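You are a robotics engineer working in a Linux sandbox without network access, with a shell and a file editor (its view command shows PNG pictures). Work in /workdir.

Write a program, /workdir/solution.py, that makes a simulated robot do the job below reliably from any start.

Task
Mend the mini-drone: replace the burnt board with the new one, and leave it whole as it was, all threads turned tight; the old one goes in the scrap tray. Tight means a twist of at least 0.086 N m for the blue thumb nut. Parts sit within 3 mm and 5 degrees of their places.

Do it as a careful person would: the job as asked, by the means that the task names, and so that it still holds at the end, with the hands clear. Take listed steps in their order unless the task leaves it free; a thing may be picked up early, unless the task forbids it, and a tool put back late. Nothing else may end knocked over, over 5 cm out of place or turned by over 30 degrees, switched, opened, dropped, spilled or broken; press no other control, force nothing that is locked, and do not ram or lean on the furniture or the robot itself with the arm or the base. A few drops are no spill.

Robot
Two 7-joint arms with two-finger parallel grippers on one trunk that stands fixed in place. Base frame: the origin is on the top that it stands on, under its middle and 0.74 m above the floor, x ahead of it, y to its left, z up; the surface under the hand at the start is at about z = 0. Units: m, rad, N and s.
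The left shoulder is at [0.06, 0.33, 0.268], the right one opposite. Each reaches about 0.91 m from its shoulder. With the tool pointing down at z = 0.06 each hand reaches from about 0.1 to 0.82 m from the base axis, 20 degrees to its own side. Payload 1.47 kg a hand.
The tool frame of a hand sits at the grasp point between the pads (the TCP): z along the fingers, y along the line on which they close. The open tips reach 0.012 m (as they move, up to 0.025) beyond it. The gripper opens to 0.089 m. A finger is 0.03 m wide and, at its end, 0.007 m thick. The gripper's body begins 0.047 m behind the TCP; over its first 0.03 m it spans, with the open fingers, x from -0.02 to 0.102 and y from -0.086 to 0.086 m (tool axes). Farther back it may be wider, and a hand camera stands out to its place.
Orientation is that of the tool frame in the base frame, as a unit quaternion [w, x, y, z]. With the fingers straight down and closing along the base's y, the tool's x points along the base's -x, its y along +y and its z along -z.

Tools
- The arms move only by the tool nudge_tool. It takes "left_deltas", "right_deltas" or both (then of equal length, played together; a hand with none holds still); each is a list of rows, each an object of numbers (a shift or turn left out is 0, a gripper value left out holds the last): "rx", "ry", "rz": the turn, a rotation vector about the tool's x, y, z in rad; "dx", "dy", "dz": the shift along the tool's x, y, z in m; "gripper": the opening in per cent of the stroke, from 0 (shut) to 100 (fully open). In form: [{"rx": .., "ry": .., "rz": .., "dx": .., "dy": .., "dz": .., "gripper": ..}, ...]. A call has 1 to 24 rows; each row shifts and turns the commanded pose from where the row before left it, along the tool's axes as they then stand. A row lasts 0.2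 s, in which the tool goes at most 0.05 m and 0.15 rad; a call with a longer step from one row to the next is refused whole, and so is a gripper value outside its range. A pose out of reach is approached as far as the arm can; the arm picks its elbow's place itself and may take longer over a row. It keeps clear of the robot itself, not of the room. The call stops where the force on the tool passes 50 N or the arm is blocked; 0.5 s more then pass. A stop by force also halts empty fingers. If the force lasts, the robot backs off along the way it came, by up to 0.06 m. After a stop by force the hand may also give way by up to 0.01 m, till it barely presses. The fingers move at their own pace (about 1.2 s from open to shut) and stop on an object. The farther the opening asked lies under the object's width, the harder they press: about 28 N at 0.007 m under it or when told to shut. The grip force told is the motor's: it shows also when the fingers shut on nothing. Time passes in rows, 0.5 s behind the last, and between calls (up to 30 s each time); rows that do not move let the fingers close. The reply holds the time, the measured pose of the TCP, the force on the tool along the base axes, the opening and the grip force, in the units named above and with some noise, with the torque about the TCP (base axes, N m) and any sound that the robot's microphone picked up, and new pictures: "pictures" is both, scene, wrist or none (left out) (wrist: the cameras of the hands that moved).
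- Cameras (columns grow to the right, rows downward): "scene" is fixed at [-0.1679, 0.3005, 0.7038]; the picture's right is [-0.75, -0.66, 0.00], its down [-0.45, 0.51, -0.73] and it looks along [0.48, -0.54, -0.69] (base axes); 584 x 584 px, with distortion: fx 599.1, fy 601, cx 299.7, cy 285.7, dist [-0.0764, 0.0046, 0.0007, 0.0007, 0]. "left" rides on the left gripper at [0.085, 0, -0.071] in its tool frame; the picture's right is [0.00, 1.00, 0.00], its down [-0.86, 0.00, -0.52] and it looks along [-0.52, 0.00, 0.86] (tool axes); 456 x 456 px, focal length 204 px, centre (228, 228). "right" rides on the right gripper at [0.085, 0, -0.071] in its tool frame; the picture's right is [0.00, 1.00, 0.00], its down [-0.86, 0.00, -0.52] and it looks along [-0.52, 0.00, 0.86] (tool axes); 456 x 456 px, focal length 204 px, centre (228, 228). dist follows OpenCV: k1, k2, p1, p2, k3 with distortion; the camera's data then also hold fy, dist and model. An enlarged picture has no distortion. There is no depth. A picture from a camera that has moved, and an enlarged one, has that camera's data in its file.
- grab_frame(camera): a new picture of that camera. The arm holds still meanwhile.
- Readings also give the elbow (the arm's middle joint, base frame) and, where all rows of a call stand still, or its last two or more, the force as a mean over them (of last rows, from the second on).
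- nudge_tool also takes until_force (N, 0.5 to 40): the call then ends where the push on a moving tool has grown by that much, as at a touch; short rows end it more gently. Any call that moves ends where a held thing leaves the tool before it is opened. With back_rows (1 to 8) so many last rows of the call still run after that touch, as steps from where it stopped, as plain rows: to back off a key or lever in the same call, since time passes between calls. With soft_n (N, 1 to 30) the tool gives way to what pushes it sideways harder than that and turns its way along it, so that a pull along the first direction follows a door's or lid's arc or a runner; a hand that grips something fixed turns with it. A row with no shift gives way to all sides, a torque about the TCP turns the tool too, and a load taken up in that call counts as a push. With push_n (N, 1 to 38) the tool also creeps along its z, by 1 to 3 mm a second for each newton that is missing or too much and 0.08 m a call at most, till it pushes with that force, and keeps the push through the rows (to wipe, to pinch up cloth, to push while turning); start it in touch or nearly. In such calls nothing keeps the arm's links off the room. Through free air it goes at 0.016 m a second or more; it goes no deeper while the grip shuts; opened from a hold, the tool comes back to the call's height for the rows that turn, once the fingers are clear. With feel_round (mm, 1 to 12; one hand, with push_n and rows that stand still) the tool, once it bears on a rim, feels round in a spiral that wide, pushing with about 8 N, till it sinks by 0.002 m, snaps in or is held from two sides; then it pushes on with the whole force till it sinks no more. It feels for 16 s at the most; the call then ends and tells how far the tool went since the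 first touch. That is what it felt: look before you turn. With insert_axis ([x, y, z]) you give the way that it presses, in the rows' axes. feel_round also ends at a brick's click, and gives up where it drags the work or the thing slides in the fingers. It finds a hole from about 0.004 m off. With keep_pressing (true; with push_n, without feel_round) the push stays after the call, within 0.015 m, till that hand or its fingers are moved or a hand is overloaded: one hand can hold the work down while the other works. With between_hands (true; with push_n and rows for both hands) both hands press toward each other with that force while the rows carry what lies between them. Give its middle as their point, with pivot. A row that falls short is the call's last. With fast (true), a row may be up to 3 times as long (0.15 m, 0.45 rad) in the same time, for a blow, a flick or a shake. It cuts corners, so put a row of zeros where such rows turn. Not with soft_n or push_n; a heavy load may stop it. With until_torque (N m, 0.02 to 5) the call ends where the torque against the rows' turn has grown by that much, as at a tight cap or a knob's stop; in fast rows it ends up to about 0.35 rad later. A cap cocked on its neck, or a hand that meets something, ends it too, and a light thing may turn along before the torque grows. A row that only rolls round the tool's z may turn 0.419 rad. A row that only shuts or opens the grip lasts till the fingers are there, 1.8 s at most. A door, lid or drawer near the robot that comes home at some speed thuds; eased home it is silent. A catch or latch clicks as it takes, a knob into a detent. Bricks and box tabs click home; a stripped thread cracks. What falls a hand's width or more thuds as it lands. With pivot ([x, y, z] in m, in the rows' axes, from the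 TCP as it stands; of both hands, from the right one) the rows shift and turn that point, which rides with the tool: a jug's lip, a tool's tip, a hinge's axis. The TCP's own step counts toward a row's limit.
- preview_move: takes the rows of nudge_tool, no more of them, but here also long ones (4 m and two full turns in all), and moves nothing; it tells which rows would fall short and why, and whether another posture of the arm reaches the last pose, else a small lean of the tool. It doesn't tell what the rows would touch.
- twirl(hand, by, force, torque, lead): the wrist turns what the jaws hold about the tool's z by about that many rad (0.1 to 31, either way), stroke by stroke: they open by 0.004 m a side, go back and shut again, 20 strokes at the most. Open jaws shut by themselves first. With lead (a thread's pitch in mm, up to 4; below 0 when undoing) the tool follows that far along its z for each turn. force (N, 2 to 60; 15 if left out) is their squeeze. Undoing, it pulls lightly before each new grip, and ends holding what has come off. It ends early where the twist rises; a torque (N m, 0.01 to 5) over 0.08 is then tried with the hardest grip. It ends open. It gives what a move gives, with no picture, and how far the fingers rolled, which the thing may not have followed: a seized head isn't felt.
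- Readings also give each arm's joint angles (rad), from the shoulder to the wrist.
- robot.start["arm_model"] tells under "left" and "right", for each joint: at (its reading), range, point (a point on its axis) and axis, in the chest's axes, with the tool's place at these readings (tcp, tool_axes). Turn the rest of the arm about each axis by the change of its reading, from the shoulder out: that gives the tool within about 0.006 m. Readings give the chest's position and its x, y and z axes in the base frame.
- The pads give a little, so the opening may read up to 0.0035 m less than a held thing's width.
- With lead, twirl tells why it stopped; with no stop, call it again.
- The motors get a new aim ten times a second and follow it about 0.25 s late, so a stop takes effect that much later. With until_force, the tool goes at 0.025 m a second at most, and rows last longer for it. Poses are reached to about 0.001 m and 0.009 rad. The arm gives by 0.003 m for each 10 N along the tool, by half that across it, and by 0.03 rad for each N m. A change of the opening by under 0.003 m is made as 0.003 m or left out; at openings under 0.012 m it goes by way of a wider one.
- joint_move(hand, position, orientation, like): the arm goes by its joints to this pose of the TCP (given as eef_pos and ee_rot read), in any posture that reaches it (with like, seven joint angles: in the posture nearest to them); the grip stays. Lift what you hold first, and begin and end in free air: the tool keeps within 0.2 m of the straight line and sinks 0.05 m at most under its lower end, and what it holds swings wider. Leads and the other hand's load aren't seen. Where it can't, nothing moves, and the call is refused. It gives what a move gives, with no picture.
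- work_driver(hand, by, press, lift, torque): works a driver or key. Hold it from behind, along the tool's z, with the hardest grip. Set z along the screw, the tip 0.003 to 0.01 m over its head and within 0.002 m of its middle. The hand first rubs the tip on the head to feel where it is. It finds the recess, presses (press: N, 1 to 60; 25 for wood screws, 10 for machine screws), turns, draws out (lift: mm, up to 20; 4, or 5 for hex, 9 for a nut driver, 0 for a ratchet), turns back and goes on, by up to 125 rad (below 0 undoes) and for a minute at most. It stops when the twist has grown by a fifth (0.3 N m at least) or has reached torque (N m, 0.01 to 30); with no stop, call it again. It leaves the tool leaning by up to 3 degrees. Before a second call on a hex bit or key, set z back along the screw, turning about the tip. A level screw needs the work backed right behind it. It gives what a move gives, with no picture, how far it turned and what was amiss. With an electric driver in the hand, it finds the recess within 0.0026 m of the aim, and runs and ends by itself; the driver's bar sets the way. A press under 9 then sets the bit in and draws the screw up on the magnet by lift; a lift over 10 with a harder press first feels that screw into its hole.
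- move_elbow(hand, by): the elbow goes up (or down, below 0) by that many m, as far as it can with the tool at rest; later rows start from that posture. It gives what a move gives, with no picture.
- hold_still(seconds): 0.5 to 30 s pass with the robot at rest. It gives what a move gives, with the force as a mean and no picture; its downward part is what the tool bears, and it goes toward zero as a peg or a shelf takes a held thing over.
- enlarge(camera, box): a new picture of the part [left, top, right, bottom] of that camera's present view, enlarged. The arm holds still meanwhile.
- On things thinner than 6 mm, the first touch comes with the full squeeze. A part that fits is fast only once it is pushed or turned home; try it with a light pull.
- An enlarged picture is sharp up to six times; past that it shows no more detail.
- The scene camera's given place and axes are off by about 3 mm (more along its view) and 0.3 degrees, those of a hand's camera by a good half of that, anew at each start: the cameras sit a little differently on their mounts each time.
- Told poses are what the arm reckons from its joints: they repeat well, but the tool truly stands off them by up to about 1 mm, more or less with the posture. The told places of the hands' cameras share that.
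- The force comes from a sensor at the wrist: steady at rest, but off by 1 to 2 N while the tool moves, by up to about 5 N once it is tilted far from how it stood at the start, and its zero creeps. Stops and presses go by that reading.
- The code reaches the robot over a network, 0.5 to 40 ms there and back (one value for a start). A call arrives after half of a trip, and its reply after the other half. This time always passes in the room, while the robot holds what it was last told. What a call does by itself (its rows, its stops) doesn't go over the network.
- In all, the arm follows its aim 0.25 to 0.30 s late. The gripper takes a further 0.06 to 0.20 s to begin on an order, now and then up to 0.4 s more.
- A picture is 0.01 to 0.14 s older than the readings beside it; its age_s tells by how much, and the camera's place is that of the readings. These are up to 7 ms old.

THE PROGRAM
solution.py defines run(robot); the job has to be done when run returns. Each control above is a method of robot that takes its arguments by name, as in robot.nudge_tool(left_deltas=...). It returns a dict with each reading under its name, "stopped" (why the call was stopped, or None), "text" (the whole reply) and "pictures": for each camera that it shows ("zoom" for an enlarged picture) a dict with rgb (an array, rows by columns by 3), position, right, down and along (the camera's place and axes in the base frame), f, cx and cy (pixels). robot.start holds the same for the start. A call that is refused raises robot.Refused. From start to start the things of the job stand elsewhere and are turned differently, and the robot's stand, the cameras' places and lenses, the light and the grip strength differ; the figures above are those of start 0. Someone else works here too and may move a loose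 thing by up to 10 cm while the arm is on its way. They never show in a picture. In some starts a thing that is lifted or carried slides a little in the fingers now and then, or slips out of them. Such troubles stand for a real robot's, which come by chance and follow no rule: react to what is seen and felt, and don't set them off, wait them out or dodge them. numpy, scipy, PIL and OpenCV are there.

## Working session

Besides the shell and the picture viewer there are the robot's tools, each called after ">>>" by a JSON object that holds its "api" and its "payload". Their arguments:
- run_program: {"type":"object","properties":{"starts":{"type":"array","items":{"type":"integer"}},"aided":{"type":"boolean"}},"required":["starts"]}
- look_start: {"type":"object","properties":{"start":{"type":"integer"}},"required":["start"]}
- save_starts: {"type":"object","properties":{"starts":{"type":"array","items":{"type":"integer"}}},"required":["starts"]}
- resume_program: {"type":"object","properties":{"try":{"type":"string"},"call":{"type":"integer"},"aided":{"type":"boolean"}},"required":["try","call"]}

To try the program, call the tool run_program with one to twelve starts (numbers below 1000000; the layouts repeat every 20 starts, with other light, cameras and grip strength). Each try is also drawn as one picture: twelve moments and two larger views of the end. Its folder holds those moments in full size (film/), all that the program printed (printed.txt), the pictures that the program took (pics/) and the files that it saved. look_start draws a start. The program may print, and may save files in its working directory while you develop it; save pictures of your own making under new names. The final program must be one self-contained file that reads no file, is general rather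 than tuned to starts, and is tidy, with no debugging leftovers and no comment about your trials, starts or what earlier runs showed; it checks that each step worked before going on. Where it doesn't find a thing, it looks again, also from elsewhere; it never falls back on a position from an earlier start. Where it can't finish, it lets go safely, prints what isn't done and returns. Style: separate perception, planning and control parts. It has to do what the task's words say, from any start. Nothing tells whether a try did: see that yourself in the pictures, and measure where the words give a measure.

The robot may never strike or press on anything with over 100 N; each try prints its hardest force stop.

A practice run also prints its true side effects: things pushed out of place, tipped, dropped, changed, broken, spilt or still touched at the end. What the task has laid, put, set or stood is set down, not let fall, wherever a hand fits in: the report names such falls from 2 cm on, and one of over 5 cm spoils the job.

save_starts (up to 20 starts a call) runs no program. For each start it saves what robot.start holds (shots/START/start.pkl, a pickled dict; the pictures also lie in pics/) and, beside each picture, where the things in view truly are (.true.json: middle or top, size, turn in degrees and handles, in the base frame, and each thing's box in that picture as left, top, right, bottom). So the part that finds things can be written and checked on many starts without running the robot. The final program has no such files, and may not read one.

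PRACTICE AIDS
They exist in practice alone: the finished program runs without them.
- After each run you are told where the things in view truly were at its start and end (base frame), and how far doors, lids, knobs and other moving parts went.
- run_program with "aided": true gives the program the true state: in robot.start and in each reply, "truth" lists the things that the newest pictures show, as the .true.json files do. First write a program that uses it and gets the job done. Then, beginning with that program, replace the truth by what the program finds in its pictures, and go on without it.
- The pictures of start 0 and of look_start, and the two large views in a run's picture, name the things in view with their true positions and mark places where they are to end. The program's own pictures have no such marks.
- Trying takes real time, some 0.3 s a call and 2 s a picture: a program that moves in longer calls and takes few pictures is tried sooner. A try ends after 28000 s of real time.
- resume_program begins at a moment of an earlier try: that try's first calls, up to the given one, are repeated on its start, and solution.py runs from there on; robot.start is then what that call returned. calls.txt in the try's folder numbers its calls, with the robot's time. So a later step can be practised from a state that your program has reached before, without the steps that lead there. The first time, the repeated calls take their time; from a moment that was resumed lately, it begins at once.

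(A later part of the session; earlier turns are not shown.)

```bash
cd /workdir; cat src/50_control.py src/60_job.py
```

```text
# ======================================================================================
# Control
# ======================================================================================

GIVE = 0.0003             # metres that the arm yields along the tool for each newton
ROLL_ROW = 0.41           # the longest row that only rolls
SETTLE = [{}] * 4         # rows in which the arm comes to rest


def quaternion(frame):
    x, y, z, w = map(float, Rotation.from_matrix(frame[:3, :3]).as_quat())
    return [w, x, y, z]


def jaws(opening):
    return {"gripper": float(np.clip(100 * opening / STROKE, 0, 100))}


def rolls(angle, most=ROLL_ROW):
    count = int(abs(angle) / most) + 1
    return [{"rz": float(angle / count)}] * count


def stow_right_arm(robot):
    """Lean the right arm back and point it upward and ahead, clear of the left arm's ways."""
    for place, axes, joints in (([0.298, -0.33, 0.87], turn([0, 1.8, 0]) @ turn([0, 0, np.pi]), [0, -0.7, 0, 1.3, 0, 1.2, 0]),
                                ([0.36, -0.36, 0.58], tool_pose([0, 0, 0], -0.5)[:3, :3], [0, -0.2, 0, 1.2, 0, 2.2, -2.7])):
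        try:
            robot.joint_move(hand="right", position=place, orientation=quaternion(pose(place, axes)), like=joints)
            return
        except robot.Refused:
            continue
    raise Trouble("the right arm can't be moved out of the way")


class Hand:
    """The left arm, its gripper and its camera."""

    def __init__(self, robot):
        self.robot = robot
        self.mount = np.zeros(6)
        self.load = None                    # the part that it holds,
        self.grip = None                    # that part's pose in the tool frame,
        self.grip_seen = None               # and that pose as the camera last saw it
        self.note(robot.hold_still(seconds=0.5))
        self.lens = View(robot.grab_frame(camera="left")["pictures"]["left"])
        self.lens_place = inverse(self.pose) @ self.lens.told

    def note(self, reply):
        w, x, y, z = reply["left_ee_rot"]
        self.pose = pose(reply["left_eef_pos"], Rotation.from_quat([x, y, z, w]).as_matrix())
        self.width = reply["left_grip_width"]
        self.force = np.array(reply.get("left_mean force", reply["left_ft_force"]), float)
        self.twist = float(np.dot(reply["left_ft_torque"], self.pose[:3, 2]))
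        return reply

    def play(self, rows, **options):
        """Run the rows; gives why they were stopped, if they were."""
        for first in range(0, len(rows), 24):
            stopped = self.note(self.robot.nudge_tool(left_deltas=rows[first:first + 24], **options))["stopped"]
            if self.load and self.width < 0.5 * self.load.width:
                name, self.load = self.load.name, None
                raise Setback(f"the {name} slipped out of the fingers")
            if stopped:
                return stopped
        return None

    def rest(self):
        self.note(self.robot.hold_still(seconds=0.5))

    def rows_in_reach(self, rows):
        """How many of the rows the arm can follow."""
        short = re.search(r"fall short: rows? (\d+)", self.robot.preview_move(left_deltas=rows)["text"])
        return int(short.group(1)) - 1 if short else len(rows)

    def can_reach(self, *poses):
        rows = rows_along(route(self.pose, poses[0]) + list(poses[1:]), stride=0.2, swing=0.7)
        return len(rows) <= 24 and self.rows_in_reach(rows) == len(rows)

    def go(self, goal, exact=False):
        """Move through free air."""
        for attempt in range(3):
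            poses = [self.pose, goal] if attempt else route(self.pose, goal)
            stopped = self.play(rows_along(poses, stride=0.025 if self.load else 0.035) + SETTLE)
            miss = np.linalg.norm(self.pose[:3, 3] - goal[:3, 3])
            if stopped or miss > 0.01:
                raise Setback(f"the arm didn't get through: {stopped or 'out of reach'}")
            if not exact or miss < 0.00025:
                return

    def shift(self, by, stride=0.02):
        self.play(rows_along([self.pose, shifted(self.pose, by)], stride) + [{}])

    def feel(self, by, force=3.0):
        """Move slowly by that much, or till something is touched; tells which."""
        return self.play(rows_along([self.pose, shifted(self.pose, by)], stride=0.0015), until_force=force) is not None

    def open(self, opening):
        self.load = None
        if abs(self.width - opening) > 0.002:
            self.play([jaws(opening)])

    def shut_on(self, part):
        """Close the fingers; tells whether they hold something of the part's width."""
        self.play([jaws(0)])
        return -0.004 < self.width - part.width < 0.0025

    def roll_room(self):
        """How far the tool can roll about its z from here, backward and forward."""
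        return [sign * 0.24 * max(0, self.rows_in_reach([{"rz": sign * 0.24}] * 24) - 1) for sign in (-1, 1)]

    def hidden(self):
        """Boxes around the fingers and the load, which the camera can't see through."""
        inner, tip = self.width / 2, tip_reach(self.width)
        boxes = [box((-0.016, 0.016), (side * inner, side * (inner + spread)), heights)
                 for side in (1, -1) for spread, heights in ((0.012, (-0.02, tip)), (0.045, (-0.05, -0.01)))]
        boxes.append(box((-0.02, 0.035), (-0.09, 0.09), (-0.07, -0.045)))
        if self.load:
            x, y, z = self.load.model.size + 0.002
            boxes.append(carry(self.grip, box((-x / 2, x / 2), (-y / 2, y / 2), (0, z))))
        return [carry(self.pose, corners) for corners in boxes]

    def look_around(self):
        return View(self.robot.grab_frame(camera="left")["pictures"]["left"], self.mount, self.hidden())

    def look_at(self, point, field, masked=True):
        """An enlarged picture that shows about field metres around the point."""
        local = carry(inverse(self.pose @ self.lens_place), point)
        side = self.lens.rgb.shape[0]
        size = int(np.clip(self.lens.focal[0] * field / local[2], side / 6, side))
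        left, top = np.clip(self.lens.centre + self.lens.focal * local[:2] / local[2] - size / 2, 0, side - size).astype(int).tolist()
        picture = self.robot.enlarge(camera="left", box=[left, top, left + size, top + size])["pictures"]["zoom"]
        return View(picture, self.mount, self.hidden() if masked else ())


# ======================================================================================
# The job
# ======================================================================================

HALF_TURN = level([0, 0, 0], np.pi)
SURVEYS = ((([0.30, -0.05, 0.33], 0.5 * np.pi), ([0.33, -0.08, 0.33], np.pi)),
           (([0.20, 0.05, 0.24], 0.75 * np.pi), ([0.40, 0.05, 0.30], 0.5 * np.pi), ([0.34, -0.25, 0.28], 1.25 * np.pi)))


class Part:
    """A part of the drone: how it is held, where it belongs and where it was last seen."""

    def __init__(self, name, model, tip_height=0.0, gap=0.0, entry=0.0, seat=(0, 0, 0), burnt=None, mounted=True):
        self.name, self.model, self.burnt, self.mounted = name, model, burnt, mounted
        self.width = model.size[1]
        self.opening = self.width + gap
        self.tip_height = tip_height        # of the fingertips over its underside
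        self.entry = entry                  # height over its seat at which it meets its pins or studs
        self.seat = level(seat, 0)          # in the frame of the drone's plate
        self.quarters = {NUT: np.arange(8) / 2, CANOPY: (0, 2)}.get(model, range(4))
        self.pose = None


class Bench:
    """Keeps track of the things on the table, by looking at them with the hand camera."""

    def __init__(self, hand):
        self.hand = hand
        self.drone, self.layout = None, None
        self.nuts = [Part(f"{name} nut", NUT, 0.0024, 0.010, 0.008, seat=(x, 0, 0.02))
                     for name, x in (("first", STUD_X), ("second", -STUD_X))]
        self.canopy = Part("canopy", CANOPY, 0.006, 0.013, STUD_HEIGHT)
        self.old_board = Part("burnt board", BOARD, 0.0018, 0.012, burnt=True)
        self.new_board = Part("new board", BOARD, 0.0018, 0.012, 0.014, burnt=False, mounted=False)
        self.plate = Part("drone", BARE_PLATE)
        self.parts = [self.canopy, self.old_board, self.new_board, self.plate, *self.nuts]

    def loose_parts(self, but=None):
        return [part for part in self.parts
                if not part.mounted and part.pose is not None and part is not but and part is not self.hand.load]

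    def survey(self, stations=SURVEYS[0]):
        """Wide pictures from above: they renew the layout and the drone's rough place."""
        views = []
        if not self.hand.load:
            self.hand.open(STROKE)
        for place, yaw in stations:
            self.hand.go(tool_pose(place, yaw))
            views.append(self.hand.look_around())
        where = ~TABLE.near(MAST, 0.12) & ~TABLE.near(RIGHT_SHOULDER, 0.13)
        if self.drone is not None:
            where &= TABLE.near(self.drone[:2, 3], 0.15)
        found = agreed([sightings(TABLE, view, DRONE, 0.0, where) for view in views])
        if not found:
            raise Setback("the drone isn't in view")
        place, yaw = found[0][1][:3, 3], yaw_of(found[0][1])
        before = np.pi if self.drone is None else yaw_of(self.drone)
        self.put_drone(level(place, before + wrap(4 * (yaw - before)) / 4))      # the ducts look alike each quarter turn
        if stations is SURVEYS[0] or self.layout is None:
            self.layout = Layout(views, self.drone)
        return views

    def put_drone(self, frame):
        """Note the drone's place. Its frame keeps pointing the way it did."""
        yaw = yaw_of(frame)
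        if np.cos(yaw - (np.pi if self.drone is None else yaw_of(self.drone))) < 0:
            yaw += np.pi
        self.drone = level([*frame[:2, 3], PLATE_Z], yaw)
        for part in self.parts:
            if part.mounted:
                part.pose = self.drone @ part.seat

    def guesses(self, part):
        """Places to look for a part: where it was last seen, then what surveys show."""
        if part.pose is not None:
            yield part.pose
        for stations in SURVEYS:
            views = self.survey(stations)
            if part.mounted:
                yield part.pose
            else:
                yield from self.candidates(views, part)

    def candidates(self, views, part):
        where = (self.layout.depth < 0.02) & ~TABLE.near(MAST, 0.05)
        for other in self.loose_parts(but=part) + [nut for nut in self.nuts if nut.mounted]:
            if other.model is part.model:
                where &= ~TABLE.near(other.pose[:2, 3], 0.015)
        found = agreed([sightings(TABLE, view, part.model, 0.002, where) for view in views])
        return [frame for _, frame in found[:3]]

    def look_down(self, point, field, yaw=None):
        """Close pictures from above: from two places, or with a load in the hand from one."""
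        pairs = lookouts(point, tool_yaw(self.hand.pose) if yaw is None else yaw, self.layout)
        for pair in pairs[:12]:
            stops = pair[:1] if self.hand.load else pair
            if self.hand.can_reach(*stops):
                views = []
                for stop in stops:
                    self.hand.go(stop)
                    views.append(self.hand.look_at(point, field))
                return views
        return []

    def find(self, part, yaw=None):
        """Measure a part's pose, searching for it if it has gone. Gives the pictures."""
        for guess in self.guesses(part):
            field = 0.13 if part.mounted else part.model.size[0] + 0.05
            views = self.look_down(carry(guess, [0, 0, part.model.size[2] / 2]), field, yaw)
            frame = recognise(views, part, guess, LYING if part.mounted or part.model is NUT else FREE) if views else None
            if frame is not None:
                part.pose = frame
                return views
        raise Setback(f"the {part.name} isn't in view")

    def find_drone(self, yaw=None):
        """Measure the drone's pose by the uppermost part on its plate. Gives the pictures."""
        top = next(part for part in self.parts if part.mounted)
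        views = self.find(top, yaw)
        frame = top.pose
        if self.hand.mount.any():
            frame = fit(views, top.model, level([*frame[:2, 3], PLATE_Z], yaw_of(frame)), AT_HEIGHT)[0]
        if top.model is BOARD:
            plate, share = fit(views, PLATE, frame, AT_HEIGHT)
            frame = plate if share > 0.5 else frame
        if top is not self.canopy and top is not self.new_board:
            top.seat = self.new_board.seat = np.eye(4) if np.cos(yaw_of(frame) - yaw_of(self.drone)) > 0 else HALF_TURN
        self.put_drone(frame)
        return views

    def find_tray(self):
        for stations in (None, *SURVEYS[:1] * 2):
            if stations:
                self.survey(stations)
            rough = self.layout.tray
            views = self.look_down(rough[:3, 3] + [0, 0, 0.02], 0.16) if rough is not None else []
            if views:
                tray, share = fit(views, TRAY, level([*rough[:2, 3], 0], yaw_of(rough)), AT_HEIGHT, reach=8 * MM)
                if share > 0.55:
                    return tray
        raise Setback("the scrap tray isn't in view")

    def calibrate(self):
        """Correct the hand camera's mount from pictures of the canopy all round."""
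        hand, canopy = self.hand, self.canopy
        views = self.find_drone()
        middle = carry(canopy.pose, [0, 0, 0.02])
        for swing in (0.5, 0, -0.5):
            stop = tool_pose(middle + [0, 0, 0.075], easy_yaw(middle) + swing * np.pi)
            hand.go(stop)
            views.append(hand.look_at(middle, 0.11))
        frames = [recognise([view], canopy, canopy.pose, LYING) for view in views]
        if any(frame is None for frame in frames):
            raise Setback("the canopy isn't in every picture")
        place, mount = mount_from(views, frames)
        views[0].correct(mount)
        frame, _ = fit(views, CANOPY, level([*place, PLATE_Z], yaw_of(frames[0])), AT_HEIGHT, with_mount=True)
        if min(support([view], CANOPY, frame) for view in views) < 0.6:
            raise Setback("the pictures of the canopy don't agree")
        hand.mount = views[0].mount
        self.put_drone(frame)

    def check_grip(self):
        """See whether the load has slid in the fingers since the last look; gives by how much."""
        hand, model = self.hand, self.hand.load.model
        guess = hand.pose @ (hand.grip if hand.grip_seen is None else hand.grip_seen)
        view = hand.look_at(carry(guess, [0, 0, 0.006]), model.size[0] + 0.03, masked=False)
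        frame, share = fit([view], model, guess, AT_HEIGHT if model is NUT else IN_JAWS, reach=4 * MM)
        if share < 0.45:
            return np.inf
        corners = box(*[(-0.5, 0.5)] * 2, [0.5]) * model.size * (0.1 if model is NUT else 1)
        slid = np.abs(view.project(carry(frame, corners)) - view.project(carry(guess, corners))).mean(0).max()
        slid *= view.grain_at(frame[:3, 3]) * (hand.grip_seen is not None)
        if slid > 0.25 * MM:
            hand.grip = inverse(hand.pose) @ frame @ inverse(hand.grip_seen) @ hand.grip
        if slid > 0.25 * MM or hand.grip_seen is None:
            hand.grip_seen = inverse(hand.pose) @ frame
        return slid

    def seat_error(self, part):
        """How a part that was put on stands against its place: sideways, in height and in angle."""
        seat = self.drone @ part.seat
        views = self.look_down(carry(seat, [0, 0, part.model.size[2] / 2]), 0.11 if part is self.canopy else 0.09)
        frame = recognise(views, part, part.pose, LYING if part.model is NUT else FREE) if views else None
        if frame is None:
            return np.inf, np.inf, np.inf
        part.pose = frame
        if part is not self.canopy:
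            base, share = fit(views, CANOPY if part.model is NUT else PLATE, self.drone, LYING)
            seat = base @ part.seat if share > 0.4 else seat
        error = inverse(seat) @ frame
        return np.hypot(*error[:2, 3]), error[2, 3], 0.0 if part.model is NUT else np.linalg.norm(turn_vector(error))


class Repair:
    """The steps of the job."""

    def __init__(self, robot):
        self.hand = Hand(robot)
        self.bench = Bench(self.hand)

    def steps(self):
        bench = self.bench
        return ([("look over the table", self.look_over)]
                + [(f"take off the {nut.name}", self.take_off, nut) for nut in bench.nuts]
                + [("take off the canopy", self.take_off, bench.canopy),
                   ("scrap the burnt board", self.scrap, bench.old_board),
                   ("fit the new board", self.put_on, bench.new_board),
                   ("put the canopy back", self.put_on, bench.canopy)]
                + [step for nut in bench.nuts[::-1] for step in ((f"put the {nut.name} back", self.put_on, nut),
                                                                 (f"tighten the {nut.name}", self.tighten, nut))])

    def look_over(self):
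        self.bench.survey()
        self.bench.calibrate()

    # ---- taking and laying down

    def first_in_reach(self, poses, what):
        for tool in poses[:15]:
            if self.hand.can_reach(tool @ pose([0, 0, -0.055]), tool):
                return tool
        raise Setback(f"the {what} is out of reach")

    def close_in(self, part):
        """Bring the open fingers around a part."""
        hand, bench = self.hand, self.bench
        if part.mounted:
            views = bench.find_drone()
            if part.model is NUT:
                part.pose = fit_in_depth(views, NUT, part.pose, LYING)[0]
            options = [plain_grasp(part, part.pose, quarter) for quarter in (part.quarters if part.model is NUT else (0, 2))]
            options = by_cost([(awkwardness(tool, bench.layout), tool) for tool in options])
        else:
            bench.find(part)
            options = grasps(part, bench.layout)
        tool = self.first_in_reach(options, part.name)
        hand.open(part.opening)
        hand.go(tool @ pose([0, 0, -0.055]))
        view = hand.look_at(carry(part.pose, [0, 0, 0.006]), part.model.size[0] + 0.03)
        frame, share = fit([view], part.model, part.pose, AT_HEIGHT * [1, 1, 1, 1, 1, 1e-3 if part.model is NUT else 1])
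        if share < 0.5:
            raise Setback(f"the {part.name} isn't where it was")
        tool, part.pose = frame @ inverse(part.pose) @ tool, frame
        hand.go(tool @ pose([0, 0, -0.004 - part.model.size[2] + part.tip_height]), exact=True)
        if hand.feel(tool[:3, 3] - hand.pose[:3, 3]):
            if hand.pose[2, 3] - tool[2, 3] > 0.003:
                raise Setback(f"the fingers met something by the {part.name}")
            hand.shift([0, 0, 0.001])

    def pick(self, part):
        hand = self.hand
        self.close_in(part)
        grip = held_as(part, hand.pose)
        if not hand.shut_on(part):
            raise Setback(f"the fingers missed the {part.name}")
        if part.model is NUT and part.mounted:
            self.unscrew(part)
        hand.load, hand.grip, hand.grip_seen = part, grip, None
        self.bench.check_grip()
        was_mounted, part.mounted = part.mounted, False
        if was_mounted:
            hand.shift([0, 0, part.entry + 0.005], stride=0.006)
        else:
            hand.shift(-0.04 * hand.pose[:3, 2], stride=0.012)

    def lower(self, tool, above, force=3.0):
        """Lower the load onto its place from that height; gives how far above the place it stopped."""
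        hand = self.hand
        hand.go(raised(tool, above), exact=True)
        hand.feel([0, 0, -above - 0.004], force)
        return hand.pose[2, 3] - tool[2, 3]

    def let_go(self):
        hand, part = self.hand, self.hand.load
        part.pose = hand.pose @ hand.grip
        hand.open(part.opening)
        hand.shift(-0.04 * hand.pose[:3, 2])

    def lay_aside(self, part):
        hand, bench = self.hand, self.bench
        radius = np.linalg.norm(part.model.size[:2]) / 2 + 0.012
        taken = [(other.pose[:2, 3], np.linalg.norm(other.model.size[:2]) / 2 + 0.01) for other in bench.loose_parts()]
        taken.append((bench.drone[:2, 3], 0.125))
        for _ in range(4):
            spot = bench.layout.spot_for(radius, bench.drone[:2, 3], taken)
            tool = self.first_in_reach(set_down_poses(spot, hand.grip, tool_yaw(hand.pose), bench.layout), "free place")
            hand.go(raised(tool, 0.04))
            bench.check_grip()
            tool = level(spot, yaw_of(tool @ hand.grip)) @ inverse(hand.grip)
            if self.lower(tool, 0.012) < 0.004:
                self.let_go()
                part.pose = level([*part.pose[:2, 3], 0], yaw_of(part.pose))
                return
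            taken.append((spot, 0.03))
        raise Setback(f"there is no room for the {part.name}")

    def take_off(self, part):
        if part.mounted:
            self.pick(part)
        if self.hand.load:
            self.lay_aside(part)

    def scrap(self, part):
        hand, bench = self.hand, self.bench
        if not hand.load:
            self.pick(part)
        tray = bench.find_tray()
        bench.check_grip()
        tool = self.first_in_reach(tray_poses(tray, hand.grip, bench.layout), "scrap tray")
        if self.lower(tool, 0.025) > 0.008:
            raise Setback("the burnt board met the tray's rim")
        self.let_go()

    # ---- putting together

    def put_on(self, part):
        hand, bench = self.hand, self.bench
        for _ in range(3):
            if not hand.load:
                self.pick(part)
            if bench.check_grip() < np.inf and hand.grip[2, 2] < -0.99 and abs(hand.grip[1, 1]) > 0.99:
                break
            self.lay_aside(part)
        else:
            raise Setback(f"the {part.name} sits badly in the fingers")

        def seat():
            frame = bench.drone @ part.seat
            if part.model is NUT:
                frame = level(frame[:3, 3], easy_yaw(frame[:3, 3]) - tool_yaw(inverse(hand.grip)))
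            return frame @ inverse(hand.grip)

        bench.find_drone(tool_yaw(seat()))
        hand.go(raised(seat(), part.entry + 0.012))
        if bench.check_grip() == np.inf:
            raise Setback(f"the {part.name} has shifted in the fingers")
        height = self.lower(seat(), part.entry + 0.003)
        if height > (0.006 if part.model is NUT else 0.002):
            hand.shift([0, 0, part.entry + 0.01])
            raise Setback(f"the {part.name} stopped {height / MM:.1f} mm above its seat")
        self.let_go()
        part.mounted = True
        aside, above, askew = bench.seat_error(part)
        if aside > 0.002 or above > (0.006 if part.model is NUT else 0.0015) or askew > np.radians(4):
            part.mounted = False
            raise Setback(f"the {part.name} doesn't sit in its place")

    # ---- threads

    def unscrew(self, nut):
        hand = self.hand
        back, forth = hand.roll_room()
        span, turned = min(forth - back, 5.6), 0.0
        hand.play([jaws(nut.opening)] + rolls(forth))
        while True:
            hand.play([jaws(0), {"dz": 10 * GIVE}] + rolls(-span))
            turned += span
            ease = [{"dz": -10 * GIVE - span * THREAD_LEAD}]
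            if turned > 42:
                hand.play(ease)
                return
            hand.play(ease + [jaws(nut.opening)] + rolls(span))

    def tighten(self, nut):
        pass

    def withdraw(self):
        hand = self.hand
        hand.shift([0, 0, max(0.0, CRUISE - hand.pose[2, 3])])


def run(robot):
    stow_right_arm(robot)
    repair = Repair(robot)
    steps = repair.steps()
    for done, (name, action, *parts) in enumerate(steps):
        for attempt in range(5):
            try:
                action(*parts)
                print("done:", name)
                break
            except Setback as setback:
                print(f"{name}: {setback}")
                repair.withdraw()
        else:
            print("not done:", ", ".join(step[0] for step in steps[done:]))
            return
```

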